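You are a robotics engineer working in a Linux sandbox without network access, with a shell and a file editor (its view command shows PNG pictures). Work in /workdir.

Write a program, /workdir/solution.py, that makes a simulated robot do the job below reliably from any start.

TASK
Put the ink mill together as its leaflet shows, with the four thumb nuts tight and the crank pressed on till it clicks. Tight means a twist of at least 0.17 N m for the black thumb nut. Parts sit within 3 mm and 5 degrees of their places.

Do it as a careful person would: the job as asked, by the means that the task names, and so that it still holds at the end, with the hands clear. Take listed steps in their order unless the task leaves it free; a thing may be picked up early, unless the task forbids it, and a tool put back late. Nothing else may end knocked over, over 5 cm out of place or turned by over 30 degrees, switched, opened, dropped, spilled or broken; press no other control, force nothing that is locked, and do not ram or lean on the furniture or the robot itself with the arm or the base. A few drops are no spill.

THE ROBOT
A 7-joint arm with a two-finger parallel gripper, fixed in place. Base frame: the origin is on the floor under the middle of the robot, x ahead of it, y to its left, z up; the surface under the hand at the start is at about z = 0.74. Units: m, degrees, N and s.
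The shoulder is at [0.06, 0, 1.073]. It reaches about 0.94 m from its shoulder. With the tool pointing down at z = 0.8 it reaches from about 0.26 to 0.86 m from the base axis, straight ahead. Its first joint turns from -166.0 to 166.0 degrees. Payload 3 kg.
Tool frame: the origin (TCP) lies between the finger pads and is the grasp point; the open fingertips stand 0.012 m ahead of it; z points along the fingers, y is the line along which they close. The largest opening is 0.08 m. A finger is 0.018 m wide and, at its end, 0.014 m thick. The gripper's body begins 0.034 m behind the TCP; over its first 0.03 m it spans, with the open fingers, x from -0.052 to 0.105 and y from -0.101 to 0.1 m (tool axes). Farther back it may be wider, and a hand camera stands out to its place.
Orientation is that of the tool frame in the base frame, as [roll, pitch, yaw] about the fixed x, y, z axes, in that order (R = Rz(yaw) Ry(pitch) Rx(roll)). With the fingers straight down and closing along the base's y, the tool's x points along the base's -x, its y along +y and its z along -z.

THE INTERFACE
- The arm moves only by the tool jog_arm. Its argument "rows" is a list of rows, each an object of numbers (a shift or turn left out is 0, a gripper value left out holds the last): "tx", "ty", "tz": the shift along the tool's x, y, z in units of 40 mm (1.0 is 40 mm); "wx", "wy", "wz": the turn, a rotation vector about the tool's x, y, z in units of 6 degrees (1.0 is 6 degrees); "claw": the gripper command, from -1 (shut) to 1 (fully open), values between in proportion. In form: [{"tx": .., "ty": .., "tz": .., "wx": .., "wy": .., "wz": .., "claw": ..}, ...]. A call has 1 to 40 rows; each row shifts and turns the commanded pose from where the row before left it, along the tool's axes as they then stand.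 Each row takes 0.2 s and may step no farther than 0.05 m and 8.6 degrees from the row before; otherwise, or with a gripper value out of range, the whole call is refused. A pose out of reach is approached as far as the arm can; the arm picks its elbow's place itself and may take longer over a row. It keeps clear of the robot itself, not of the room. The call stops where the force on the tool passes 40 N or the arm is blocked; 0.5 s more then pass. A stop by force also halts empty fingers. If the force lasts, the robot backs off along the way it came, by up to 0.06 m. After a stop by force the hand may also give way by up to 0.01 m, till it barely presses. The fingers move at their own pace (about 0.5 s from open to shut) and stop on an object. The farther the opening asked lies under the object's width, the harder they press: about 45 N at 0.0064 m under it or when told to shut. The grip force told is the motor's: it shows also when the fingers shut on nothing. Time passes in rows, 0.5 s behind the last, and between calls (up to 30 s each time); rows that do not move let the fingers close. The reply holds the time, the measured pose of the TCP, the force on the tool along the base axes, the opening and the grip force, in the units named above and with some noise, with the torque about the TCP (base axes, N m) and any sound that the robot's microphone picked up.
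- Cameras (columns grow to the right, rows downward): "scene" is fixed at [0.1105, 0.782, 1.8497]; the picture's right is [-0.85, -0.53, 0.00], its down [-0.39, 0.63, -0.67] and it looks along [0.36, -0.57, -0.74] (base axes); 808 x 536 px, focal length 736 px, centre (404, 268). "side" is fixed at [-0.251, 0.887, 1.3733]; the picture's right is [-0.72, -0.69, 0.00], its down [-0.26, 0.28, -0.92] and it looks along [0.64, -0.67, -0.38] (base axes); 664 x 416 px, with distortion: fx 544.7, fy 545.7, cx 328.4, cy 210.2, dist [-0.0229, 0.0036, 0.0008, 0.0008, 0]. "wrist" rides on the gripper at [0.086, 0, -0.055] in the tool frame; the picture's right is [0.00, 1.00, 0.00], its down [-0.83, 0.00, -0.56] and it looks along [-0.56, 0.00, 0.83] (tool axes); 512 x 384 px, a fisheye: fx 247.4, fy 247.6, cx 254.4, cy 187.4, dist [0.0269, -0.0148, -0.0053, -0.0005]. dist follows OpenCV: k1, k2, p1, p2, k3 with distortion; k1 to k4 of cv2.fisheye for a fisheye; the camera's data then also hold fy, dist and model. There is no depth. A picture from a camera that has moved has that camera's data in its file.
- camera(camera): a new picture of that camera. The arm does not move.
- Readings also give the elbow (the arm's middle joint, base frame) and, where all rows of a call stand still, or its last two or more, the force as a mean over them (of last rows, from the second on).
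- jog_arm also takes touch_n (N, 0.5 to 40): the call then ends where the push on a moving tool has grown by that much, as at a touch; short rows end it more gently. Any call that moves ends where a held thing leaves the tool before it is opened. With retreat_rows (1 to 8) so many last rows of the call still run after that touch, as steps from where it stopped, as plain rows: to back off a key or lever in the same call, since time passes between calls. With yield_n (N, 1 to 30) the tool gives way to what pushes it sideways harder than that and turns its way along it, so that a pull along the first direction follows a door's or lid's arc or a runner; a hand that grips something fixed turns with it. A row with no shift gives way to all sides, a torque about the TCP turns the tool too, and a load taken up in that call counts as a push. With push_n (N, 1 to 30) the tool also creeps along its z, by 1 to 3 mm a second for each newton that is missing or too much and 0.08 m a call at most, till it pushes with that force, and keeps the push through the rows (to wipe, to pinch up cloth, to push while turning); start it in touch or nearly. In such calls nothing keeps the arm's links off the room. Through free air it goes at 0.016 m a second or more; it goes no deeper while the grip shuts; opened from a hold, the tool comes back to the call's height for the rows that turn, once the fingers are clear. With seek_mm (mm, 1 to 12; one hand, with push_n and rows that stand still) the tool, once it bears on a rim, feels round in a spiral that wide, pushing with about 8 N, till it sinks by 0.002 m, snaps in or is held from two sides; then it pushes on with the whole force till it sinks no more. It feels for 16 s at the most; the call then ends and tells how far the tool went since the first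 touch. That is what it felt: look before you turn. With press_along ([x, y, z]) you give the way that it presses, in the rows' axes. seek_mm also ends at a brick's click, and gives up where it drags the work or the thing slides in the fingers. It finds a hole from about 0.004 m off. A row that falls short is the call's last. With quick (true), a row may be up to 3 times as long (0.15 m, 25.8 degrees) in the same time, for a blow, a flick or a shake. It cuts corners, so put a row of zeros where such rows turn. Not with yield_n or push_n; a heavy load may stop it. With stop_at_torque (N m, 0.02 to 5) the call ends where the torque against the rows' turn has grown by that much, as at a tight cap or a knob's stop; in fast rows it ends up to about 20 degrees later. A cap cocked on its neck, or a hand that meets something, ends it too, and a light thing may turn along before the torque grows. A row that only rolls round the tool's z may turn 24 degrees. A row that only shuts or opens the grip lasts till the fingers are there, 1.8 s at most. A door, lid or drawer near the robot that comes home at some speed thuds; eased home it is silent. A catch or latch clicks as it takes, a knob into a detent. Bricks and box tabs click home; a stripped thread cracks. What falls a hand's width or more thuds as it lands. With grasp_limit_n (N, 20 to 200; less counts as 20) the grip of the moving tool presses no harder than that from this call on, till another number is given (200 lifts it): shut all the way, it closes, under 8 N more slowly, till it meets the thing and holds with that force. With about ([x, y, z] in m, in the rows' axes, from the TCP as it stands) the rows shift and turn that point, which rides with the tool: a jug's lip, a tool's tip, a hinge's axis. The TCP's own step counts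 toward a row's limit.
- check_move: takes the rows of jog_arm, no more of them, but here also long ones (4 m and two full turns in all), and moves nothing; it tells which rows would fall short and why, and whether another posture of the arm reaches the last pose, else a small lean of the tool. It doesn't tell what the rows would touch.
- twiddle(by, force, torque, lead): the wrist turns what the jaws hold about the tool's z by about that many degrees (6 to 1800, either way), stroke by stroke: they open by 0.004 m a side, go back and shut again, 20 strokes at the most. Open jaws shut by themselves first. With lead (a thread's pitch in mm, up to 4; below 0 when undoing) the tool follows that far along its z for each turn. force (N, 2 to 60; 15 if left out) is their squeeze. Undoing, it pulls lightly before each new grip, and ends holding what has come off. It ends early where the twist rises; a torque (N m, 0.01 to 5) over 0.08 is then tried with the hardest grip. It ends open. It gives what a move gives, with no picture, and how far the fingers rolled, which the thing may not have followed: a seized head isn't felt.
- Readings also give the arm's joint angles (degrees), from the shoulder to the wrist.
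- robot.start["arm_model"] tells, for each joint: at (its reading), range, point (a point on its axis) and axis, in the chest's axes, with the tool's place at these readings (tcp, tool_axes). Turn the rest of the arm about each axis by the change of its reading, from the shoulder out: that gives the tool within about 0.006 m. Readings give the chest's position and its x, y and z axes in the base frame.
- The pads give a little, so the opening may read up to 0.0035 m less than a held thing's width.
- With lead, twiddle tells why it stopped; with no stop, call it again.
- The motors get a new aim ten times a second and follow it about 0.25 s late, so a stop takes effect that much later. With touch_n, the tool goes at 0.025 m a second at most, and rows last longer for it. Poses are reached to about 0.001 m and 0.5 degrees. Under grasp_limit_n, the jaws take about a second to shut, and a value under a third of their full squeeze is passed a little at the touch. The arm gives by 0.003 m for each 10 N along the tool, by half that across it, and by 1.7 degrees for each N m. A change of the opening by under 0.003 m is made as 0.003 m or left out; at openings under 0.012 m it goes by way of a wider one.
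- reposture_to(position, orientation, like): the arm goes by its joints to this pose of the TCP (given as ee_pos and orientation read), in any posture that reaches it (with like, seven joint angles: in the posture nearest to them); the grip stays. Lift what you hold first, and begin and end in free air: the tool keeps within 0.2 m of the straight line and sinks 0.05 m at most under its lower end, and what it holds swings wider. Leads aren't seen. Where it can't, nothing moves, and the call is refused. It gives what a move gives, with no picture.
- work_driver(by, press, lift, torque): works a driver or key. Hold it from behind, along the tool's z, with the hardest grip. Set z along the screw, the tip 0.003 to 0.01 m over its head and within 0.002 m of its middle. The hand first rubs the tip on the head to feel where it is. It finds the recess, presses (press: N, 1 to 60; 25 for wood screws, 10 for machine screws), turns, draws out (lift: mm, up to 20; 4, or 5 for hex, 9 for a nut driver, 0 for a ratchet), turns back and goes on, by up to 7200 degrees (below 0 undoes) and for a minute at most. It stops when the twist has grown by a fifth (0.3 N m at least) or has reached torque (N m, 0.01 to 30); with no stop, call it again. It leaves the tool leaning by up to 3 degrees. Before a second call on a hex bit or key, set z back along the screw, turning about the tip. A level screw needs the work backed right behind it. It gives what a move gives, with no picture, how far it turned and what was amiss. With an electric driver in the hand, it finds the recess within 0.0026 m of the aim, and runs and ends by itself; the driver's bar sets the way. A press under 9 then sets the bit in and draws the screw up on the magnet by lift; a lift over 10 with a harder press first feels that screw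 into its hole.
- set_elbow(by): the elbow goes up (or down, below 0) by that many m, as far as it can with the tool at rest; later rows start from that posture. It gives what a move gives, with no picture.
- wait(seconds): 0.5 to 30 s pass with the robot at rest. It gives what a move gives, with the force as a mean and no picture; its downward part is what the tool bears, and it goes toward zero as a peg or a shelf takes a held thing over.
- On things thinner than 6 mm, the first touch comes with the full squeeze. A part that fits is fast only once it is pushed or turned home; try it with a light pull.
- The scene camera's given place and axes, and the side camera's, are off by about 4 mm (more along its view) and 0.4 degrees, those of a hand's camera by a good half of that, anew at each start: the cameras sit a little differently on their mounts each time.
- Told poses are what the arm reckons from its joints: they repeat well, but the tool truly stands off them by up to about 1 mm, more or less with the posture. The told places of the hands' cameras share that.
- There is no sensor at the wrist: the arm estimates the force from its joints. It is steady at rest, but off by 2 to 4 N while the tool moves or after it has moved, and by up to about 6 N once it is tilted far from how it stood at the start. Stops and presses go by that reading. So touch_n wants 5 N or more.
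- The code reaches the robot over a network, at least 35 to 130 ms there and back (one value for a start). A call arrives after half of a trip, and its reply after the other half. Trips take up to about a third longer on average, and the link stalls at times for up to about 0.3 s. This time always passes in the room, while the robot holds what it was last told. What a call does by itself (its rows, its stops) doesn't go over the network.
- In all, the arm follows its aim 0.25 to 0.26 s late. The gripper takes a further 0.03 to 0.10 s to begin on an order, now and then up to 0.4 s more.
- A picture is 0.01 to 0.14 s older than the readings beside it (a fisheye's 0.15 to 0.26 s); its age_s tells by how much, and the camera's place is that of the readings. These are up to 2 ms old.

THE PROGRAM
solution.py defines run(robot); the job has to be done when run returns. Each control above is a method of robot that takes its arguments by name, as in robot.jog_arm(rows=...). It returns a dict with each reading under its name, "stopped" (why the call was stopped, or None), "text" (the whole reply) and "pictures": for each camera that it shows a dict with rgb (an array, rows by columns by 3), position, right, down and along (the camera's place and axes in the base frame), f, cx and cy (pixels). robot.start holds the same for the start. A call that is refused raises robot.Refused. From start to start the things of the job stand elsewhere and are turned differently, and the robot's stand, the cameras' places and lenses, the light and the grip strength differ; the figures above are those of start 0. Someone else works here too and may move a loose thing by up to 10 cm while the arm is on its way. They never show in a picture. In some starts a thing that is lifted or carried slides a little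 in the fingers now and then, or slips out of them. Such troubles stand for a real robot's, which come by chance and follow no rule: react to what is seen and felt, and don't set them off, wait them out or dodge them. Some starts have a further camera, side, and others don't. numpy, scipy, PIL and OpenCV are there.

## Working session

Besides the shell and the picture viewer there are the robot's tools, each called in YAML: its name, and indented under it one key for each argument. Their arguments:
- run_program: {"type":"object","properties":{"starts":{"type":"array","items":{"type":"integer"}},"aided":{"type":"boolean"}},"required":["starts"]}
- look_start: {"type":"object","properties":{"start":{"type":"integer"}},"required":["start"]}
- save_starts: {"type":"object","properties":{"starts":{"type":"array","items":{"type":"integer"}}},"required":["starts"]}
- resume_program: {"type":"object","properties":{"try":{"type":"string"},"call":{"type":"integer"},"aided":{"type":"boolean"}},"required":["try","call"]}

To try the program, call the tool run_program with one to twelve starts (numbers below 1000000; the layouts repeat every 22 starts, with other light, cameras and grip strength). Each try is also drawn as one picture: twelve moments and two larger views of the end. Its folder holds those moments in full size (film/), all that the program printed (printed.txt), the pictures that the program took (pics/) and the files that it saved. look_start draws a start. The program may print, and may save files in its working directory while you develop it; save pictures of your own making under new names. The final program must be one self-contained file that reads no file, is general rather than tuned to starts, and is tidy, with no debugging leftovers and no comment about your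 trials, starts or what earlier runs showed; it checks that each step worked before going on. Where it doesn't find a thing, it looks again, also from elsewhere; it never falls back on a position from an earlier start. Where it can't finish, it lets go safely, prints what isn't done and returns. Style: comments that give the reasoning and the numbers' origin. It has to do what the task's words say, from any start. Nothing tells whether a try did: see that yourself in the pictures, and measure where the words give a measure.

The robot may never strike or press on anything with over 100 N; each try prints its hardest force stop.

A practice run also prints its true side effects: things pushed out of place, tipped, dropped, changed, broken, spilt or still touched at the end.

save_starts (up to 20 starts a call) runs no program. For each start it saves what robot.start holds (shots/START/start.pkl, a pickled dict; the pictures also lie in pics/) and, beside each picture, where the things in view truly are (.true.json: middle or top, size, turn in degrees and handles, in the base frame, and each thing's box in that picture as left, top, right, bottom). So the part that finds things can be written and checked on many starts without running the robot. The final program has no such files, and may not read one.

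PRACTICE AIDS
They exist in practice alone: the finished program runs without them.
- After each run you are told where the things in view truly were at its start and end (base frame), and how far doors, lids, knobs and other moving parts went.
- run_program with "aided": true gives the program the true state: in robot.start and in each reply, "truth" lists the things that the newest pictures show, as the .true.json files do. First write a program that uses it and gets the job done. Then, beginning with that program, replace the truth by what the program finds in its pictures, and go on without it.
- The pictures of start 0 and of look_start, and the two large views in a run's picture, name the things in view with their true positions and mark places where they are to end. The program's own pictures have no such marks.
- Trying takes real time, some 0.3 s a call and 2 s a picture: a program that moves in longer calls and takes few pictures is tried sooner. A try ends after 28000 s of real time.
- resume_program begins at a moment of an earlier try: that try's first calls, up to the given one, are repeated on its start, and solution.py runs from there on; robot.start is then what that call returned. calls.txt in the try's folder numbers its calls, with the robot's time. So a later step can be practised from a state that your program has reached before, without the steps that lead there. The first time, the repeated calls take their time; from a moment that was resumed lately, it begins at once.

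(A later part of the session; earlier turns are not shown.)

```bash
cd /workdir/dev; cat p6_job.py
```

```text
# ---------------------------------------------------------------- the job

WORK_AREA = 0.5  # round the frame; the neighbour's things stand beyond it
OVERHEAD = 0.32  # over the table: the hand is clear of the leaflet, the tallest thing
ROUND = (-90, 0, 90, 180)  # spins of the hand that take its camera round a place
TRIES = 16  # for one seat; standing a fallen part up may take several
SEATED = 2.3 * MM  # the 3 mm that the task allows, less what a picture is good to
TIGHT = 0.17  # N m, by the task
PRESS = 30  # N: the most that a push fit takes, by the task
LEAD, THREAD = 1.0 * MM, 6 * 360  # a nut sinks 1 mm a turn and has 6 mm to go

# More spreads for `fit`.
AS_TAKEN = (1.5 * MM, 0.5 * MM, 1 * MM, 0.005, 0.005, 0.01)  # in the tool's axes
SLID = (5 * MM, 0.5 * MM, 5 * MM, 0.015, 0.2, 0.02)  # the pads fix all but three freedoms
NEARLY_THERE = (2 * MM, 2 * MM, 1.5 * MM, 0.003, 0.003, 0.005)  # the arm's own errors
IN_SEAT = (1 * MM, 1 * MM, 3 * MM, 0.03, 0.03, 0.03)  # in the mill's axes
ON_AXLE = (1.5 * MM, 3 * MM, 1.5 * MM, 0.03, 0.3, 0.03)


class Trouble(Exception):
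    """A step didn't work."""


class Job:
    def __init__(self, robot):
        self.robot, self.arm = robot, Arm(robot)
        self.camera = inv(self.arm.T) @ View(robot.start["pictures"]["wrist"]).told
        self.mount, self.tint, self.bench = pose(), None, None
        self.hold = None  # the plan by which a part is held
        self.hold_width, self.as_taken = 0.0, None  # the jaws' width and the part's pose in them at first

    # ------------------------------------------------------------ looking and going

    def view(self, picture):
        view = View(picture, self.mount, self.tint)
        view.tool = view.told @ inv(self.camera)
        view.cover = [(hand_shape(round(self.arm.width, 3), False), view.tool)]
        return view

    def picture(self, camera="wrist"):
        return self.robot.camera(camera=camera)["pictures"][camera]

    def look(self):
        return self.view(self.picture())

    def look_from(self, stops):
        """Views from those of the poses that the empty hand can get to."""
        views = []
        for T in stops:
            with contextlib.suppress(Trouble):
                self.go(T, 0.08)
                views.append(self.look())
        return views

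    def go(self, T, opening=None):
        """Takes the hand to T, over and round everything on the table."""
        arm = self.arm
        for _ in range(2):
            if not alike(arm.T, T, 0.03, 20):
                arm.raise_elbow()
            width = max(arm.width, opening or 0)
            if (poses := self.bench.route(arm.T, T, width, self.hold)) is None:
                raise Trouble("there is no free way for the hand")
            wary = {"touch_n": 2 * TOUCH} if self.bench.hits(T, width) > 5 else {}
            arrived = arm.follow(poses, opening, **wary)
            self.check_grip()
            if arrived or alike(arm.T, T, 5 * MM, 3):
                return
            if "left the tool" not in arm.text:
                arm.untangle()
        raise Trouble("the arm was stopped on its way")

    # ------------------------------------------------------------ finding the parts

    def overviews(self):
        """Pictures of the whole table: those of the start, then new ones."""
        yield View(self.robot.start["pictures"]["scene"])
        yield self.view(self.robot.start["pictures"]["wrist"])
        for bearing in (0, -30, 30, -55, 55):
            self.arm.swing(0.45, bearing, OVERHEAD)
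            yield self.look()
            yield View(self.picture("scene"))

    def locate(self):
        """Finds the frame and the leaflet, calibrates the hand's camera and finds the parts."""
        for view in self.overviews():
            for _, _, frame in detect([FRAME], [view], [])[:1]:
                self.arm.swing(*polar(frame @ DOWN)[:2], OVERHEAD)
                if pictures := self.circle():
                    wide = self.look_from(self.bench.overlooks(0))
                    self.tint = np.median([table_tint(v) for v in wide], axis=0)
                    self.take_stock([self.view(p) for p in pictures] + wide)
                    return self.bench.carve(View(self.robot.start["pictures"]["scene"]))
        raise Trouble("the frame and its leaflet aren't to be seen")

    def circle(self):
        """Pictures from four sides of the frame under the hand, if they show it and its leaflet."""
        for mark, _, frame in detect([FRAME], [self.look()], [])[:1]:
            note("from above", mark, polar(frame @ DOWN)[:2], polar(self.arm.T)[:2])  #DEV
            pictures = []
            for spin in ROUND:
                self.arm.swing(*polar(frame @ DOWN)[:2], 0.15, spin)
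                pictures.append(self.picture())
            hands = [self.view(p).cover for p in pictures]
            # From afar the frame looks much the same when it is turned end for end.
            turned = about(apply(frame, FRAME.middle), turn(EZ, 180)) @ frame
            mount, frame, support = max((calibrate(pictures, T, hands) for T in (frame, turned)),
                                        key=lambda found: found[2])
            note("calibrated", numbers(mount), support)  #DEV
            if support > 0.45:
                self.mount = mount
                leaflet, support = find_leaflet([self.view(p) for p in pictures], frame)
                note("leaflet", support, (inv(frame) @ leaflet)[:2, 3])  #DEV
                if support > 0.6:
                    self.bench = Bench(frame, leaflet)
                    return pictures
        return []

    def take_stock(self, views, fallen=False):
        """Strikes out loose parts that are gone from their places and looks for those that lack."""
        bench = self.bench
        for part in bench.loose():
            cover = bench.cover(part)
            sights = {v: part.kind.likeness(v, part.T, cover) for v in views
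                      if np.linalg.norm(v.eye - part.T[:3, 3]) < 0.35}
            shares = {v: share for v, (share, seen) in sights.items() if seen > 0.6}
            # A long part that has been pushed along itself still shows in half of its old place.
            if (max(shares.values(), default=1) < 0.7
                    and examine(part.kind, list(shares), part.T, cover)[1] < 0.6 * LIKELY):
                note("gone", part.kind.name, part.mark, list(shares.values()), apply(inv(bench.frame.T), part.T[:3, 3]))  #DEV
                bench.parts.remove(part)
        sure = [p for p in bench.parts if p.known or p.mark > SURE]
        lacking = [kind for kind, n in WANTED.items() if sum(p.kind is kind for p in sure) < n]
        for mark, kind, T in detect(lacking, views, [(p.kind.shape, p.T) for p in sure], fallen):
            note("found", kind.name, mark, apply(inv(bench.frame.T), T[:3, 3]), kind.tilt(T))  #DEV
            rivals = [p for p in bench.loose() if overlap(kind, T, p.kind.shape, p.T)]
            far = np.linalg.norm((T - bench.frame.T)[:2, 3]) > WORK_AREA
            if mark > max([SURE if far else LIKELY] + [p.mark for p in rivals]):
                # From above both sides of the guard look alike; only one has the gears' recess.
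                known = mark > SURE and not fallen and kind is not GUARD
                bench.parts = [p for p in bench.parts if p not in rivals] + [Part(kind, T, mark, known)]
        for view in views:
            bench.carve(view)

    def study(self, part):
        """Settles the doubt about a find by close views; a false one is struck out."""
        views, cover = self.look_from(self.bench.viewpoints(part)), self.bench.cover(part)
        part.T, part.mark = identify(part.kind, views, part.T, cover)
        for k, view in enumerate(views): sketch(f"study{k}", view, [(part.kind.shape, part.T)], cover)  #DEV
        note("studied", part.kind.name, part.mark, part.kind.tilt(part.T), part.T[2, :3])  #DEV
        part.studied, part.known = True, part.mark > 0.9 * SURE
        if part.mark < LIKELY:
            self.bench.parts.remove(part)

    def look_below(self):
        self.take_stock(self.look_from(self.bench.above(self.arm.T, [0])), fallen=True)

    def find(self, kind, number):
        """Sees to it that so many loose parts of a kind are known, if they can be found.

        It looks all over the table from three sides before it makes do with a doubtful one.
        """
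        bench = self.bench

        def lacking():
            return max(0, number - len(bench.loose(kind, known=True)))

        for spin in (None, 0, 180, 90):
            if spin is not None and lacking():
                self.take_stock(self.look_from(bench.overlooks(spin)), fallen=True)
            for part in [p for p in bench.loose(kind, known=False) if not p.studied][:3]:
                if lacking():
                    self.study(part)
        for part in bench.loose(kind, known=False)[:lacking()]:
            part.known = True

    def miss(self, part, why):
        """Gives up what was known of a part's place and looks for it anew."""
        note("MISS", why)  #DEV
        self.hold = None
        self.bench.parts.remove(part)
        number = len(self.bench.loose(part.kind, known=True)) + 1
        self.look_below()
        self.find(part.kind, number)
        raise Trouble(why)

    # ------------------------------------------------------------ taking a part

    def choose(self, seat):
        """A plan for the part that goes into the seat most easily, or for one that hems it in."""
        bench, kind = self.bench, seat.kind
        self.find(kind, 1)
        left = WANTED[kind] - sum(p.kind is kind and p.fitted for p in bench.parts)
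        parts = bench.loose(kind, known=True)[:left]
        if not parts:
            raise Trouble("none is to be seen")
        plan = bench.plan(parts, seat)
        if plan and not plan.part.surveyed and (plan.cost > 0.7 * DETOUR or plan.part.failed):
            # What stands close by looks larger than it is, till it has been seen from all sides.
            plan.part.surveyed = True
            note("survey", plan.cost, bench.hits(plan.grip, plan.opening))  #DEV
            self.take_stock(self.look_from(bench.above(plan.part.T, ROUND)))
            return self.choose(seat)
        if plan := plan or bench.make_way(parts[0], seat):
            return plan
        self.miss(parts[0], "the hand can't get at it")  # a new look may show it otherwise

    def approach(self, seat, plan):
        """Hovers over the part and looks, till the planned grip is right under the hand."""
        part, studied = plan.part, False
        for _ in range(5):
            hover = raised(plan.grip, HOVER)
            self.go(hover, plan.opening)
            view, cover = self.look(), self.bench.cover(part)
            T, mark = examine(part.kind, [view], part.T, cover, WIDE)
            # Parallel edges can catch a fit, so it also starts a little nearer and farther.
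            ahead = 2.5 * MM * unit((T[:3, 3] - view.eye) * (1, 1, 0))
            T, mark = max((examine(part.kind, [view], pose(k * ahead) @ T, cover, (3, 2, 2))
                           for k in (0, -1, 1)), key=lambda found: found[1])
            note("close look", part.kind.name, mark, numbers(inv(part.T) @ T))  #DEV
            sketch("near", view, [(part.kind.shape, T)], cover)  #DEV
            if mark < 0.6 * LIKELY:
                self.miss(part, "it isn't where it was")
            clear = studied or mark > 0.9 * SURE and len(part.failed) % 2 == 0
            if mark > LIKELY:
                part.T, part.mark = T, mark
            if not clear:
                self.study(part)
                studied = True
            self.take_stock([view])
            plan = part in self.bench.parts and self.bench.plan([part], seat, near=plan.grip)
            if not plan:
                raise Trouble("the hand can't get at it")
            if clear and alike(raised(plan.grip, HOVER), hover, 0.013, 12):
                return plan
        raise Trouble("it can't be made out")

    def seize(self, plan):
        """Goes down from above a grip and shuts the jaws on the part."""
        arm = self.arm
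        note("take", plan.cost, plan.rest is None, plan.width, plan.opening, polar(plan.grip), "skew", gap(plan.grip @ plan.in_hand, plan.part.T)[1], plan.in_hand[:3, 3] / MM)  #DEV
        arm.move(raised(plan.grip, HOVER - 0.01), opening=plan.opening)
        blocked = not arm.feel(plan.grip, 0.005) and arm.T[2, 3] > plan.grip[2, 3] + 3 * MM
        if not blocked:
            arm.grip(0)
        note("gripped", arm.width, numbers(inv(plan.grip) @ arm.T))  #DEV
        # The pads give by up to 3.5 mm; a skewed part keeps the jaws a little wider.
        widest = max(plan.width + 3 * MM, plan.opening - 6 * MM)
        if blocked or not max(plan.width - 4 * MM, MM) < arm.width < widest:
            arm.grip(plan.opening)
            arm.move(raised(plan.grip, HOVER))
            raise Trouble("the fingers don't get hold of it")
        in_hand = inv(arm.T) @ plan.grip @ plan.in_hand
        in_hand[1, 3] = plan.in_hand[1, 3]  # the jaws have centred it
        self.hold = dataclasses.replace(plan, cost=0, grip=arm.T, in_hand=in_hand)
        self.hold_width, self.as_taken = arm.width, in_hand

    def check_grip(self):
        if self.hold and self.arm.width < max(self.hold_width - 6 * MM, 0.4 * self.hold_width):
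            self.miss(self.hold.part, "it slipped out of the fingers")

    def check_hold(self, view):
        """Measures how the part sits in the jaws, where it may have slid. Tells whether that is clear."""
        self.check_grip()
        part, cover = self.hold.part, self.bench.cover(self.hold.part)

        def tried(in_hand, spread, reaches):
            T, support = fit(part.kind.shape, [view], view.tool @ in_hand,
                             spread, reaches, cover, view.tool)
            # Colours count for little here: the part is in the hand's shadow.
            support *= min(1, 0.7 + 0.4 * part.kind.likeness(view, T, cover)[0])
            # A fit that lies in one of the pads has caught a reflection.
            aside = abs((inv(view.tool) @ T - self.as_taken)[1, 3])
            return support - 0.1 * max(0, aside / MM - 1.5), T

        mark, T = tried(self.hold.in_hand, AS_TAKEN, (4, 3, 2))
        if mark < 0.85:
            slides = [shift(x * MM, 0, z * MM) @ turn(EY, a) @ self.as_taken
                      for x in (0, -7, 7) for z in (0, 6, 12) for a in (0, -15, 15)]
            if part.kind is HOPPER:  # its round rim can also roll between the pads
                slides += [self.hold.in_hand @ turn(EZ, a) for a in range(-16, 17, 4)]
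            other, slid = max((tried(slide, SLID, (10, 6, 4, 3, 2))
                               for slide in (self.hold.in_hand, *slides)), key=lambda found: found[0])
            # More freedom always fits a little better. But after a jam a slide is to be expected.
            note("or slid", mark, other, numbers(inv(view.tool) @ slid @ inv(self.hold.in_hand)), "SLID" * bool(other > max(mark + (0.04 if part.jams else 0.12), 0.5)))  #DEV
            if other > max(mark + (0.04 if part.jams else 0.12), 0.5):
                mark, T = other, slid
        note("in hand", self.arm.width, mark, numbers(inv(view.tool) @ T @ inv(self.hold.in_hand)))  #DEV
        part.T, self.hold.in_hand = T, inv(view.tool) @ T
        sketch("held", view, [(part.kind.shape, T)], cover)  #DEV
        return mark > 0.5

    # ------------------------------------------------------------ putting it down

    def let_go(self, opening):
        """Opens and backs out along the fingers, since these may reach in under the part."""
        self.hold.part.T, self.hold = self.arm.T @ self.hold.in_hand, None
        self.arm.grip(opening)
        self.arm.move(self.arm.T @ shift(z=-0.045), 0.01)

    def put_down(self, plan):
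        """Sets the held part on the table as planned, by feel."""
        part, arm = plan.part, self.arm
        self.go(raised(plan.goal @ inv(self.hold.in_hand), 0.03))
        self.check_hold(self.look())
        T = plan.goal @ inv(self.hold.in_hand)
        spare = apply(T, hand_shape(plan.opening).corners)[:, 2].min() - TABLE_Z
        arm.feel(raised(T, -min(spare, 0.004)), 0.003)
        self.check_grip()
        self.let_go(plan.opening)
        part.T, part.jams, part.failed = plan.rest, 0, []
        self.study(part)
        part.detours += part.kind.tilt(part.T) < 20

    def frame_in(self, view):
        """The frame's pose as this picture has it, which takes in the arm's own errors here."""
        bench = self.bench
        T, support = fit(FRAME.shape, [view], bench.frame.T, NEARLY_THERE, NARROW,
                         bench.cover(bench.frame), pose(view.tool[:3, 3]))
        note("frame", support, numbers(inv(bench.frame.T) @ T))  #DEV
        return T if support > 0.4 else bench.frame.T

    def line_up(self, seat, goal):
        """Brings the held part before its seat. Gives the seat's pose as it is seen from there."""
        bench, place = self.bench, goal
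        before = seat.before(bench.frame.T, seat.entry + LINE_UP)
        for _ in range(3):
            self.go(before @ place @ inv(self.hold.in_hand))
            view = self.look()
            clear = self.check_hold(view)
            place = self.frame_in(view) @ inv(bench.frame.T) @ goal
            if clear and alike(before @ place @ inv(self.hold.in_hand), self.arm.T, 3 * MM, 2):
                break
            if not (clear and bench.direct(seat, [self.hold])):
                self.hold.part.jams += 1
                raise Trouble("it has slid in the fingers")
        return place

    def ease_in(self, seat, place):
        """Moves the held part into its seat by feel. Tells whether it went as far as it should."""
        arm, frame = self.arm, self.bench.frame.T
        way, home = frame[:3, :3] @ seat.way, place @ inv(self.hold.in_hand)

        def left():
            return way @ (home - arm.T)[:3, 3] / MM - seat.short

        mouth, arm.clicks = seat.before(frame, seat.entry + 2.5) @ home, 0
        if arm.feel(mouth) or left() < seat.entry - seat.short + 4.5:
            arm.settle(mouth)
            arm.feel(seat.before(frame, seat.short or -2) @ home, 0.003)
            note("felt", left(), numbers(inv(home) @ arm.T), arm.force)  #DEV
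            self.check_grip()
            if left() > max(2, seat.proud + 1):
                arm.press(way, PRESS if seat.kind is CRANK else 8, seek_mm=3)
                note("sought", left(), numbers(inv(home) @ arm.T), arm.force)  #DEV
        self.check_grip()
        # A part that is in its narrow fit can't be far aside, and it sinks the last bit by itself.
        aside = np.linalg.norm(cross(way, (home - arm.T)[:3, 3]))
        return left() < max(seat.proud + 2, 3.5) and aside < 6 * MM

    def is_fast(self, seat):
        """Tries the held part with a light pull."""
        start = self.arm.T
        free = self.arm.feel(seat.before(self.bench.frame.T, 5) @ start, MM, 8)
        self.arm.move(start, 0.002)
        self.check_grip()
        note("pulled", free)  #DEV
        return not free

    def click(self, seat):
        """Presses the crank home. Tells whether it was heard to click, or else holds against a pull."""
        for reach in (3, 2, 2):
            if not self.arm.clicks:
                self.arm.press(self.bench.frame.T[:3, :3] @ seat.way, PRESS, seek_mm=reach)
                self.check_grip()
        return self.arm.clicks > 0 or self.is_fast(seat)

    def screw(self, seat, place):
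        """Runs the nut that is held on its stud down, stroke by stroke. Tells whether it holds."""
        arm, nut, opening = self.arm, self.hold.part, self.hold.width + 2 * RELEASE

        def over(spin, left):
            """The tool over the nut's hold while the nut has so many degrees left to go."""
            T = raised(place, NUT.holds[0][0][2] + (max(left, 0) / 360 + 0.5) * LEAD)
            return from_polar((*polar(T @ DOWN)[:3], 0, 0, spin))

        def free(spin):
            return self.bench.room(over(spin, 0), opening, nut) > 1.5 * MM

        def regrip(width):
            """Goes back for a new stroke, and follows the thread to half a stroke ahead of the nut."""
            arm.grip(opening)
            arm.roll(polar(arm.T)[5] - first)
            arm.move(over(first, left - (first - last) / 2), 0.005)
            arm.grip(width)
            if arm.width < self.hold_width - 1.5 * MM:
                self.miss(nut, "it fell off its stud")

        def mean_twist(width):
            """Each move leaves the reading off by some 0.1 N m, so it is taken after many short ones."""
            regrip(width)
            twists = []
            for _ in range(20):
                arm.roll(min(5, (first - last) / 20))
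                twists.append(arm.twist)
            note("twists", width, np.mean(twists[4:]), np.array(twists).round(2))  #DEV
            return np.mean(twists[4:])

        first = max(itertools.takewhile(free, range(0, 171, 10)), default=30)
        last = min(itertools.takewhile(free, range(0, -91, -10)), default=-30)
        # The thread is started before the nut is let go. It may sit off the tool's axis till then.
        stroke = np.arange(7, max(polar(arm.T)[5] - last, 10), 7)
        arm.follow([about(place[:3, 3], turn(EZ, -a)) @ arm.T for a in stroke])
        left = THREAD - stroke[-1]
        while left > 0:
            regrip(self.hold_width - 2 * MM)  # about 20 N
            arm.roll(min(first - last, left), 20 if left > 0.15 * THREAD else 8)
            left -= first - last
        # With the hardest grip the pads slip well over the twist that is asked for, and before the
        # thread strips. The same stroke with open jaws tells what the reading is without a load.
        for _ in range(8):
            idle = mean_twist(opening)
            if mean_twist(0) - idle > TIGHT:
                return True
        print("A thumb nut may not be tight.")
        return self.is_fast(seat)

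    def fasten(self, seat, place):
        if seat.kind is NUT:
            return self.screw(seat, place)
        return seat.kind is not CRANK or self.click(seat)

    def seated(self, part, seat, goal, views):
        """How much of the part these views show in or over its seat, and by how far it stands out."""
        bench, frame = self.bench, self.bench.frame.T
        for view in views:  # the part is judged against the frame in the same picture
            view.T = frame @ inv(self.frame_in(view)) @ view.T
        # The crank swings down on its axle once it is let go.
        spread, swings = (ON_AXLE, range(-90, 91, 30)) if part.kind is CRANK else (IN_SEAT, [None])
        axes, found = pose(goal[:3, 3], frame[:3, :3]), []
        for mm, swing in itertools.product(np.arange(0, seat.entry + 4, 4), swings):
            T = seat.before(frame, mm) @ (goal if swing is None else axes @ turn(EY, swing))
            T, support = fit(part.kind.shape, views, T, spread, NARROW, bench.cover(part), axes)
            out = (frame[:3, :3] @ seat.way) @ (goal - T)[:3, 3]
            found.append((support - 0.1 * (out > SEATED), out, T))
        support, out, part.T = max(found, key=lambda f: f[0])
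        note("seated", support, out / MM, part.kind.likeness(views[0], part.T, bench.cover(part)), numbers(inv(goal) @ part.T), "PROUD" * bool(out > SEATED))  #DEV
        sketch("in", views[0], [(part.kind.shape, part.T)], bench.cover(part))  #DEV
        return support, out

    def inspect(self, part, seat, goal):
        """Whether the part is seen to sit right down. A doubt is settled from two more sides."""
        support, out = self.seated(part, seat, goal, [self.look()])
        if (support < 0.6 or out > SEATED) and (views := self.look_from(self.bench.viewpoints(part))):
            support, out = self.seated(part, seat, goal, views)
        return support > 0.5 and out < SEATED

    def put_in(self, seat, goal):
        """Puts the held part into its seat and checks it. One that sits badly is taken out again."""
        part, arm, frame = self.hold.part, self.arm, self.bench.frame.T
        place = self.line_up(seat, goal)
        home = self.ease_in(seat, place) and self.fasten(seat, place)
        while home:
            again = dataclasses.replace(self.hold, grip=arm.T, opening=self.hold.width + 2 * RELEASE)
            self.let_go(again.opening)
            if part.kind is CRANK:
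                self.robot.wait(seconds=5)  # till it has stopped swinging
            part.faults += not (good := self.inspect(part, seat, goal))
            if good or part.faults > 3:
                if not good:
                    print(f"The {part.kind.name} feels home but doesn't look it.")
                part.fitted = True
                part.T = part.T if part.kind is CRANK else goal
                return
            self.go(raised(again.grip, HOVER), again.opening)
            self.seize(dataclasses.replace(again, in_hand=inv(again.grip) @ part.T))
            home = seat.proud > 0 and self.is_fast(seat) and self.fasten(seat, place)
        arm.move(seat.before(frame, seat.entry + 8) @ arm.T, 0.004)
        part.jams += 1
        raise Trouble("it doesn't go in")

    def fill(self, seat):
        """Gets a part into the seat, by way of a better place on the table where that is needed."""
        bench, why = self.bench, "it took too many tries"
        for _ in range(TRIES):
            plan = None
            try:
                if not self.hold:
                    plan = self.choose(seat)
                    plan = self.approach(seat, plan)
                    self.seize(plan)
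                    self.arm.move(raised(self.arm.T, 0.04), 0.012)
                    self.check_hold(self.look())
                part = self.hold.part
                if part.kind is seat.kind and part.jams < 2 and (
                        direct := bench.direct(seat, [self.hold])):
                    return self.put_in(seat, direct.goal)
                self.set_aside(seat)
            except (Trouble, self.robot.Refused) as trouble:
                note("TROUBLE", trouble)  #DEV
                why = trouble
                if plan and not self.hold:
                    plan.part.failed.append(plan.grip)
        raise Trouble(f"{seat.kind.name}: {why}")

    def set_aside(self, seat):
        """Puts the held part on a free spot, or else back where it was taken from."""
        back = self.hold.goal if self.hold.rest is not None else self.hold.grip @ self.hold.in_hand
        self.put_down(self.bench.aside(seat, [self.hold])
                      or dataclasses.replace(self.hold, goal=back, rest=back))

    def withdraw(self, seat):
        """Puts down what is still held and takes the hand well clear of the mill."""
        with contextlib.suppress(Trouble, self.robot.Refused):
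            if self.hold:
                self.set_aside(seat)
        with contextlib.suppress(Trouble, self.robot.Refused):
            if self.hold:  # it is lowered where it is, till it bears on something
                self.arm.feel(raised(self.arm.T, TABLE_Z + 0.015 - self.arm.T[2, 3]))
                self.let_go(self.hold.opening)
            if self.bench:
                self.go(from_polar((0.45, polar(self.arm.T)[1], TABLE_Z + 0.28, 0, 0, 0)), 0.08)


def run(robot):
    robot = Logged(robot)  #DEV
    job, steps = Job(robot), leaflet_steps()
    if experiment(job, steps):  #DEV
        return  #DEV
    try:
        if not restore(job, steps):  #DEV
            job.locate()  #UNDENT
        while steps:
            store(job, 19 - len(steps))  #DEV
            job.fill(steps[0])
            steps.pop(0)
    except (Trouble, robot.Refused) as trouble:
        print(f"Stopped ({trouble}). Not fitted:", ", ".join(seat.kind.name for seat in steps))
    job.withdraw(steps[0] if steps else None)
```

```bash
cd /workdir/dev; cat p5_plan.py
```

```text
# ---------------------------------------------------------------- planning

RELEASE = 3 * MM  # how far each finger backs off a seated part
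TALLEST = 0.135  # the finished mill (115 mm) and some air
HOVER = 0.055  # over a grip: the fingertips clear the part and the camera is near it
LINE_UP = 18  # mm before its narrow fit, where a part stops to be looked at: room for a slide

# Plans are weighed by cost. One point is 7 mm less room than the 10 mm that
# are wanted, or 10 degrees of skew, or 33 degrees of lean.
DETOUR = 5.0  # taking a part twice

# Manners of gripping: by how many degrees the line of closing is turned and
# tilted off the part's own, and by how many mm the hand stays back. The bolder
# ones are for the rim of the arm's reach, and are only tried above a cost.
SQUARE = [(0, 0, 0)]
SKEWED = [(0, 0, 7), (0, 0, 11), *sorted({
    (k * twist, j * tilt, 0) for j in SIDES for k in SIDES for twist, tilt in (
        (0, 8), (0, 16), (0, 24), (0, 32), (15, 0), (15, 12), (15, 24), (30, 0), (30, 12))})]
SHALLOW = [(twist, tilt, 7) for twist in range(-30, 31, 6) for tilt in range(-28, 29, 4)]
MANNERS = ((SQUARE, 0), (SKEWED, 3.5), (SHALLOW, 2 * DETOUR))


@dataclasses.dataclass(eq=False)
class Part:
    kind: Kind
    T: np.ndarray
    mark: float = 1.0
    known: bool = True  # there is no doubt what it is and which way round it lies
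    studied: bool = False  # it has been looked at from close by
    surveyed: bool = False  # so has what stands round it
    fitted: bool = False  # it is in the mill, or isn't to be moved at all
    jams: int = 0  # how often it wouldn't go in with its present grip
    faults: int = 0  # how often it was seen to sit badly in the mill
    detours: int = 0  # how often it was put down, upright, for a new grip
    failed: list = dataclasses.field(default_factory=list)  # grips that didn't work


@dataclasses.dataclass(eq=False)
class Seat:
    """A part's place in the mill's axes, and how it goes in."""
    kind: Kind
    at: tuple  # mm
    entry: float  # mm before that place, where the narrow fit begins
    turns: tuple = (pose(), turn(EZ, 180))  # the turns of the part that are all the same
    way: tuple = (0, 0, -1)
    short: float = 0.0  # mm before that place, where the fingers have to let go
    proud: float = 0.0  # mm before that place, from where it is screwed or clicked home
    tilt: float = 21.0  # the most that the tool may lean there

    def poses(self, frame):
        return [frame @ pose(np.array(self.at) * MM) @ R for R in self.turns]

    def before(self, frame, mm):
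        """The shift from the seat to so many mm before it."""
        return pose(-mm * MM * frame[:3, :3] @ self.way)


@dataclasses.dataclass
class Plan:
    part: Part
    cost: float
    grip: np.ndarray  # the tool's pose at the part
    width: float
    opening: float
    in_hand: np.ndarray  # the part's pose in the tool's axes, once the jaws have squared it
    goal: np.ndarray = None  # the part's pose when it is let go
    rest: np.ndarray = None  # where it then lies on the table; None if the goal is its seat


def leaflet_steps():
    """The seats in the order of the leaflet. The nuts are done up crosswise."""
    rolls = tuple(turn(EY, a) for a in range(-40, 41, 10))
    spins = tuple(turn(EZ, a) for a in range(0, 360, 30))
    return [
        # Lower down a wall hides the dish from the camera; the fingers meet the ribs round it.
        Seat(DISH, (-PITCH, 0, BASE_TOP), 22, short=0.5),
        *[Seat(BLOCK, (x, k * WALL_Y, SLOT_FLOOR), WALL_TOP - SLOT_FLOOR)
          for k in SIDES for x in (PITCH, 0, -PITCH)],
        *[Seat(ROLLER, (x, 0, AXLE_Z), 14, rolls) for x in (PITCH, -PITCH)],
        Seat(DRIVE, (0, 0, AXLE_Z), 14, rolls),
        Seat(BAR, (0, -WALL_Y, WALL_TOP), STUD_TOP - WALL_TOP),
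        Seat(BAR, (0, WALL_Y, WALL_TOP), STUD_TOP - WALL_TOP, short=10.5),  # a finger meets the gears
        *[Seat(NUT, (j * STUD_X, k * WALL_Y, BAR_TOP), STUD_TOP - BAR_TOP, spins, proud=7, tilt=4)
          for j, k in ((-1, -1), (1, 1), (1, -1), (-1, 1))],
        Seat(HOPPER, (PITCH / 2, 0, BAR_TOP), 10),
        Seat(GUARD, (0, GUARD_Y, BASE_TOP), 20, (pose(),), short=10),  # a finger meets the bar
        Seat(CRANK, (0, -68, AXLE_Z), 15, (ON_END, inv(ON_END), pose()), way=(0, 1, 0), proud=7),
    ]


def cheapest(plans):
    return min(filter(None, plans), key=lambda plan: plan.cost, default=None)


def on_pads(kind, in_hand, depth, slope):
    """Whether both pads lie that deep on skin that slopes toward the hand by less than `slope`."""
    skin, normals = apply(in_hand, kind.skin), kind.normals @ in_hand[:3, :3].T
    facing = normals[(np.abs(skin[:, 0]) < 0.009) & (skin[:, 2] < FINGERTIP - depth)
                     & (normals[:, 2] > -slope), 1]
    return np.any(facing > 0.6) and np.any(facing < -0.6)


def releases(plan):
    """Ways to let a held part go over the table: the cost, its pose then, and its pose at rest.

    Near the table the hand can't lean far. So a part that is being stood up
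    may be let go a little early and a little high, to topple the rest of the way.
    """
    kind, y, hand = plan.part.kind, plan.grip[:3, 1], hand_shape(plan.opening).corners
    level = unit(y * (1, 1, 0))
    held = turn(cross(y, level), angle(y, level)) @ plan.grip @ plan.in_hand
    for low, below, above in kind.rests_about(held, level):
        rest = kind.on_table(turn(level, low) @ held)
        if min(below, above) < 4 or angle((rest @ inv(plan.in_hand))[:3, 2], -EZ) > 95:
            continue
        for early in range(-35, 36, 5):
            if -0.75 * below <= early <= 0.75 * above:
                goal = kind.on_table(about(apply(rest, kind.centre), turn(level, early)) @ rest)
                T = goal @ inv(plan.in_hand)
                lean, least = angle(T[:3, 2], -EZ), TABLE_Z + np.where(hand[:, 2] < 0, 5, 0.5) * MM
                drop = max(0, np.max(least - apply(T, hand)[:, 2]))
                if drop < 0.01 and lean < 61:
                    cost = 0.11 * kind.tilt(rest) + 0.004 * early ** 2 + 0.3 * drop / MM + 0.01 * lean
                    yield cost, raised(goal, drop), rest


class Bench:
    """What is known to stand on the table, and the ways of the hand between it."""

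    def __init__(self, frame, leaflet):
        self.frame, self.leaflet = Part(FRAME, frame, fitted=True), Part(LEAFLET, leaflet, fitted=True)
        self.parts = [self.frame, self.leaflet]
        # Cells of 1 cm that may hold something unknown, such as the neighbour's
        # things. A cell is struck out once the table has been seen through it.
        cells = np.mgrid[-0.7:0.7:0.01, -0.7:0.7:0.01, 0.008:0.13:0.01].reshape(3, -1).T
        cells = apply(frame, cells)
        self.cells = cells[np.linalg.norm(cells[:, :2] - SHOULDER[:2], axis=1) < 1.0]
        self.doubted = np.zeros(len(self.cells), bool)  # it was seen, and not clear
        self.excused = np.zeros(len(self.cells), bool)  # it was seen against a known thing

    def cover(self, but=None):
        return [(p.kind.shape, p.T) for p in self.parts if p is not but]

    def loose(self, kind=None, known=None):
        """The parts that aren't fitted yet, the likeliest first."""
        return sorted((p for p in self.parts if not p.fitted
                       and kind in (None, p.kind) and known in (None, p.known)), key=lambda p: -p.mark)

    def carve(self, view):
        grid = view.grid(4)
        known = covered(view, view.on_level(grid.reshape(-1, 2), TABLE_Z), self.cover(), 5 * MM)
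        known = cv2.resize(np.float32(known).reshape(grid.shape[:2]), tuple(view.size)) > 0
        clear = cv2.erode(np.uint8(colour_maps(view)["table"]), np.ones((2, 2), np.uint8)) > 0
        pixels = view.project(self.cells)
        seen = view.inside(pixels) & shows(view, "open", pixels)
        u, v = np.clip(np.rint(pixels).astype(int), 0, view.size - 1).T
        keep = ~(seen & clear[v, u] & ~known[v, u])
        self.cells, self.doubted = self.cells[keep], (self.doubted | seen)[keep]
        self.excused = (self.excused | seen & known[v, u])[keep]

    def room(self, T, opening, but=None):
        """How far the hand at T keeps from the table and from the known things."""
        hand, back = hand_shape(round(opening, 3)), inv(T)
        elbow, wrist = posture(T)[:2]
        low = apply(T, hand.corners)[:, 2] - TABLE_Z
        # The fingertips have to come near the table; the rest should keep off it.
        least = min(low[hand.corners[:, 2] < 0].min() - 3 * MM, wrist[2] - TABLE_Z - FOREARM_RADIUS)
        for part in self.parts:
            middle = apply(part.T, part.kind.middle)
            if part is but or np.linalg.norm(middle - T[:3, 3]) > part.kind.radius + 0.35:
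                continue
            points = apply(part.T, part.kind.points[::4 if part is self.leaflet else 1])
            points = points[points[:, 2] > TABLE_Z + low.min() - 0.015]
            if len(points):
                way = unit(elbow - wrist)
                off = points - wrist - np.outer(np.maximum((points - wrist) @ way, 0), way)
                away = min(-hand.depth(apply(back, points)).max(),
                           np.sqrt((off * off).sum(1).min()) - FOREARM_RADIUS)
                least = min(least, away - 5 * MM * (part is self.leaflet))  # its top is seen from afar only
        return least

    def hits(self, T, opening):
        """How many of the cells that may hold something unknown lie in the hand at T."""
        cells = self.cells[self.doubted & ~self.excused]
        cells = cells[np.abs(cells - T[:3, 3]).max(1) < 0.2]
        return np.sum(hand_shape(round(opening, 3)).depth(apply(inv(T), cells)) > -3 * MM)

    def cost(self, T, opening, but=None, least=1.5 * MM):
        """What speaks against having the hand at T; infinite where it can't be there.

        A few doubtful cells may be shadows, but 15 of them are worth a detour,
        and fewer once a grip on this part has failed.
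        """
        if not within_reach(T) or (room := self.room(T, opening, but)) < least:
            return np.inf
        hits = self.hits(T, opening) * (1 + len(but.failed if but else ()))
        return 0.15 * max(0, 10 - room / MM) + 0.5 * hits ** 0.85 + 0.5 * (not within_reach(T, -1))

    def grip(self, part, hold, T, back):
        """The grip on a hold with the tool turned as in T and drawn back by so many mm, or None."""
        kind, (at, axis, width) = part.kind, hold
        at, line, y = apply(part.T, at), part.T[:3, :3] @ axis, T[:3, 1]
        line = line * np.sign(line @ y)
        skew, level = angle(line, y), abs(y[2]) < 0.01
        squared = about(at, turn(cross(line, y), skew)) @ part.T
        # A leaning fingertip reaches lower with its corner, so the hand stays higher.
        higher = level * (FINGERTIP * (-T[2, 2] - 1) + 0.009 * abs(T[2, 0]))
        T = raised(pose(at, T[:3, :3]), higher) @ shift(z=-back * MM)
        if (not all(within_reach(raised(T, up)) for up in (0.01, HOVER))
                or any(alike(T, B, 0.015, 15) for B in part.failed)):
            return None
        skin = apply(inv(T) @ part.T, kind.skin)
        between = skin[(np.abs(skin[:, 0]) < 0.01) & (skin[:, 2] < FINGERTIP)
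                       & (np.abs(skin[:, 1]) < width / 2 + 0.012), 1]
        needed = width if skew < 1 else 2 * np.abs(between).max(initial=width / 2)
        for play in (7 * MM, 4 * MM, 2.5 * MM):
            opening = round(min(max(needed + 2 * play, 0.013), 0.08), 3)
            hand, depth = hand_shape(opening), min(3 * MM, width)
            low = apply(T, hand.corners[hand.corners[:, 2] > 0])[:, 2].min()
            grip = T @ shift(z=max(TABLE_Z + 2 * MM - low, 0) / T[2, 2])
            lying, in_hand = inv(grip) @ part.T, inv(grip) @ squared
            # A round thing that is held above its middle would be squeezed out.
            if not (on_pads(kind, lying, depth, 1) and on_pads(kind, in_hand, depth, 0.1)):
                continue
            # The dish's shape is solid, so a finger inside its thin wall isn't tested.
            if width > 3 * MM and hand.depth(apply(lying, kind.points)).max() > -MM:
                continue
            cost = self.cost(grip, opening, part) + 0.1 * (7 - play / MM)
            if cost < np.inf:
                if level and skew > 3 and any(overlap(kind, squared, *c, 0) for c in self.cover(part)):
                    return None
                cost += 0.03 * angle(T[:3, 2], -EZ) + 0.1 * skew + 0.2 * back
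                return Plan(part, cost, grip, width, opening, in_hand)
        return None

    def grips(self, part, manner):
        """The ways to take a part where it lies.

        The hand may always lean about the line of closing. With a skew that
        line is also turned or tilted, and the part gives way as the jaws shut.
        """
        found = []
        for rank, hold in enumerate(part.kind.holds):
            line = part.T[:3, :3] @ hold[1]
            if abs(line[2]) > 0.35:
                continue
            all_round = part.kind in (NUT, HOPPER) and not hold[0][:2].any() and abs(part.T[2, 2]) > 0.9
            for side, (twist, tilt, back), lean in itertools.product(SIDES, manner, range(-60, 61, 10)):
                if twist and all_round:
                    continue
                y = apply(turn(EZ, twist), unit(side * line * (1, 1, 0)))
                T = turn(y, lean) @ pose(R=np.array([cross(y, -EZ), y, -EZ]).T) @ turn(EX, tilt)
                if plan := self.grip(part, hold, T, back):
                    plan.cost += 0.3 * (rank > 0 and not all_round)
                    # Held at a slant, the hopper shows the camera only one of its holes.
                    plan.cost += part.kind is HOPPER and np.abs(hold[1]).max() < 0.99
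                    found.append(plan)
        return found

    def direct(self, seat, grips):
        """The best grip that also suits the seat, or None."""
        best, frame = None, self.frame.T
        for plan, goal in itertools.product(grips, seat.poses(frame)):
            T = seat.before(frame, seat.short) @ goal @ inv(plan.in_hand)
            lean = angle(T[:3, 2], -EZ)
            cost = plan.cost + 0.06 * lean
            if lean > seat.tilt or plan.width < 0.01 or (best and cost >= best.cost):
                continue
            # A nut has to turn about the tool's axis, and the hand has most
            # room for that with its camera on the robot's side.
            if seat.kind is NUT and (np.hypot(*plan.in_hand[:2, 3]) > 2.5 * MM or abs(polar(T)[5]) > 31):
                continue
            if seat.kind is CRANK and np.linalg.norm(plan.in_hand[:3, 3]) > 0.03:
                continue  # only a hold on the hub pushes it straight
            cost += max(self.cost(seat.before(frame, mm) @ T, plan.width + 2 * RELEASE, plan.part, MM / 2)
                        for mm in (0, seat.entry + LINE_UP - seat.short))
            if cost < (best.cost if best else np.inf):
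                best = dataclasses.replace(plan, cost=cost, goal=goal, rest=None)
        return best

    def free_spots(self, part):
        """Places on bare table at a handy distance, the roomiest first."""
        bearing = heading(self.frame.T[:3, 3] - SHOULDER)
        spots = np.array([from_polar((r, bearing + a, TABLE_Z, 0, 0, 0))[:3, 3]
                          for r in np.arange(0.40, 0.73, 0.02) for a in range(-30, 31, 2)])
        taken = [apply(p.T, p.kind.points[::5]) for p in self.parts if p is not part]
        taken = np.concatenate([*taken, self.cells[self.cells[:, 2] < TABLE_Z + 0.01]])
        free = cKDTree(taken[:, :2]).query(spots[:, :2])[0] - part.kind.radius
        # The hand reaches 0.11 m sideways, from 4 cm up.
        roomy = cKDTree(taken[taken[:, 2] > TABLE_Z + 0.04, :2]).query(spots[:, :2])[0] - 0.08
        merit = (np.minimum(np.minimum(free, roomy), 0.05)
                 - 0.03 * np.linalg.norm(spots - part.T[:3, 3], axis=1))
        return [spots[k] for k in np.argsort(-merit) if free[k] > 0.01][:24:6]

    def aside(self, seat, grips):
        """The best way to put a part down on a free spot, upright or nearer to it; or None.

        If it can, it is left turned as in its seat, so that the next grip suits both.
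        """
        if not grips:
            return None
        best, part = None, grips[0].part
        ways = sorted(((plan.cost + cost + DETOUR * (1 + part.detours), plan, goal, rest)
                       for plan in grips for cost, goal, rest in releases(plan)), key=lambda w: w[0])
        wanted = [T[:3, :3] for T in seat.poses(self.frame.T)] if seat.kind is part.kind else []
        for (least, plan, goal, rest), spot, yaw in itertools.product(
                ways[:60], self.free_spots(part), range(0, 360, 30)):
            if best and least >= best.cost:
                break
            there = shift(*spot[:2]) @ turn(EZ, yaw) @ shift(*-apply(rest, part.kind.middle)[:2])
            goal, rest = there @ goal, there @ rest
            cost = least + 0.001 * min(yaw, 360 - yaw) + 0.25 * min(
                (3 - np.sum(R * rest[:3, :3]) for R in wanted), default=0)
            if not best or cost < best.cost:
                cost += self.cost(goal @ inv(plan.in_hand), plan.opening, part)
                if cost < (best.cost if best else np.inf):
                    best = dataclasses.replace(plan, cost=cost, goal=goal, rest=rest)
        return best

    def plan(self, parts, seat, near=None):
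        """Takes one of the parts straight to the seat if that is handy, else to a better place first.

        Grips `near` the given one are preferred, so that the hand doesn't waver.
        """
        best = None
        for manner, above in MANNERS:
            if best and best.cost < above:
                break
            grips = [self.grips(part, manner) for part in parts]
            for plan in itertools.chain(*grips):
                plan.cost += near is not None and not alike(plan.grip, near, 0.015, 12)
            fitting = [plan for plan in itertools.chain(*grips) if plan.part.kind is seat.kind]
            best = cheapest([best, self.direct(seat, sorted(fitting, key=lambda plan: plan.cost))])
            if not best or best.cost > DETOUR:
                best = cheapest([best, *(self.aside(seat, some) for some in grips)])
        return best

    def make_way(self, part, seat):
        """A plan to move a neighbour that keeps the hand from the part, or None."""
        plans = []
        for other in self.loose(known=True):
            apart = np.linalg.norm((other.T - part.T)[:2, 3]) - other.kind.radius - part.kind.radius
            if other is not part and apart < 0.08:
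                self.parts.remove(other)
                freed = self.grips(part, SQUARE) or self.grips(part, SKEWED)
                self.parts.append(other)
                if freed:
                    plans.append(self.plan([other], seat))
        return cheapest(plans)

    def above(self, T, spins):
        """Free poses 0.21 m over a place, or as near to it as the arm gets: one for each spin."""
        far, bearing = polar(T)[:2]
        for spin in spins:
            for pull in (0, 0.05, 0.1, 0.15):
                T = from_polar((np.clip(far, 0.32, 0.77) - pull, bearing, TABLE_Z + 0.21, 0, 0, spin))
                if self.cost(T, 0.08, least=0.01) < np.inf:
                    yield T
                    break

    def overlooks(self, spin):
        """Free poses for views of the whole work area, which overlap by about half."""
        for x, y in ((0, 0), (0, 1), (-1, 1), (-1, 0), (-1, -1), (0, -1)):
            yield from self.above(self.frame.T @ shift(0.25 * x - 0.02, 0.27 * y), [spin])

    def viewpoints(self, part):
        """Free poses from which the camera sees a part close up: broadside, and then at a slant."""
        x, y, _ = apply(part.T, part.kind.middle)
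        top = apply(part.T, part.kind.shape.corners)[:, 2].max()
        for turns in ((90, 270), (30, 150, 210, 330)):
            stops = []
            for a, up, pull in itertools.product(turns, (0.05, 0.09, 0.14), np.arange(0, 0.25, 0.04)):
                T = shift(x, y, top + up) @ turn(EZ, heading(part.T[:3, 0]) + a) @ shift(-0.035) @ DOWN
                T = from_polar(polar(T) - (pull, 0, 0, 0, 0, 0))
                stops.append((self.cost(T, 0.08, least=0.01) + 20 * (up + pull), T))
            cost, T = min(stops, key=lambda stop: stop[0])
            if cost < np.inf:
                yield T

    def route(self, A, B, opening, held=None):
        """Rows from A to B: up, across in an arc round the robot, and down; or None.

        The way is drawn in toward the robot or raised till it has room. `held` is a plan.
        """
        load = apply(held.in_hand, held.part.kind.shape.corners) if held else np.zeros((1, 3))
        hang = max(FINGERTIP, *(np.max(T[2, 3] - apply(T, load)[:, 2]) for T in (A, B)))
        a, b, best = polar(A), polar(B), None
        tries = [(0, 0)] if alike(A, B, 0.03, 20) else []
        tries += [(TABLE_Z + TALLEST + hang + more, pull)
                  for more in (0, 0.06) for pull in (0, 0.06, 0.12, 0.2)]
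        for height, pull in tries:
            stops = []
            if height:
                tops = [eased(np.r_[x[:2], max(height, min(a[2], b[2])), x[3:]]) for x in (a, b)]
                inner = [np.r_[max(x[0] - pull, min(x[0], 0.4)), x[1:]] for x in tops]
                stops = [tops[0], *inner, tops[1]]
            poses = curved(a, *stops, b)
            room = 0.012
            for T in poses[:-1]:
                if T[2, 3] > height - MM:
                    room = min(room, self.room(T, opening, held and held.part),
                               -LEAFLET.shape.depth(apply(inv(self.leaflet.T) @ T, load)).max(),
                               1 if within_reach(T, 1) else -1)
            if not best or room > best[0]:
                best = room, poses
            if room >= 0.012:
                break
        return [*best[1], B] if best[0] > 0 else None
```

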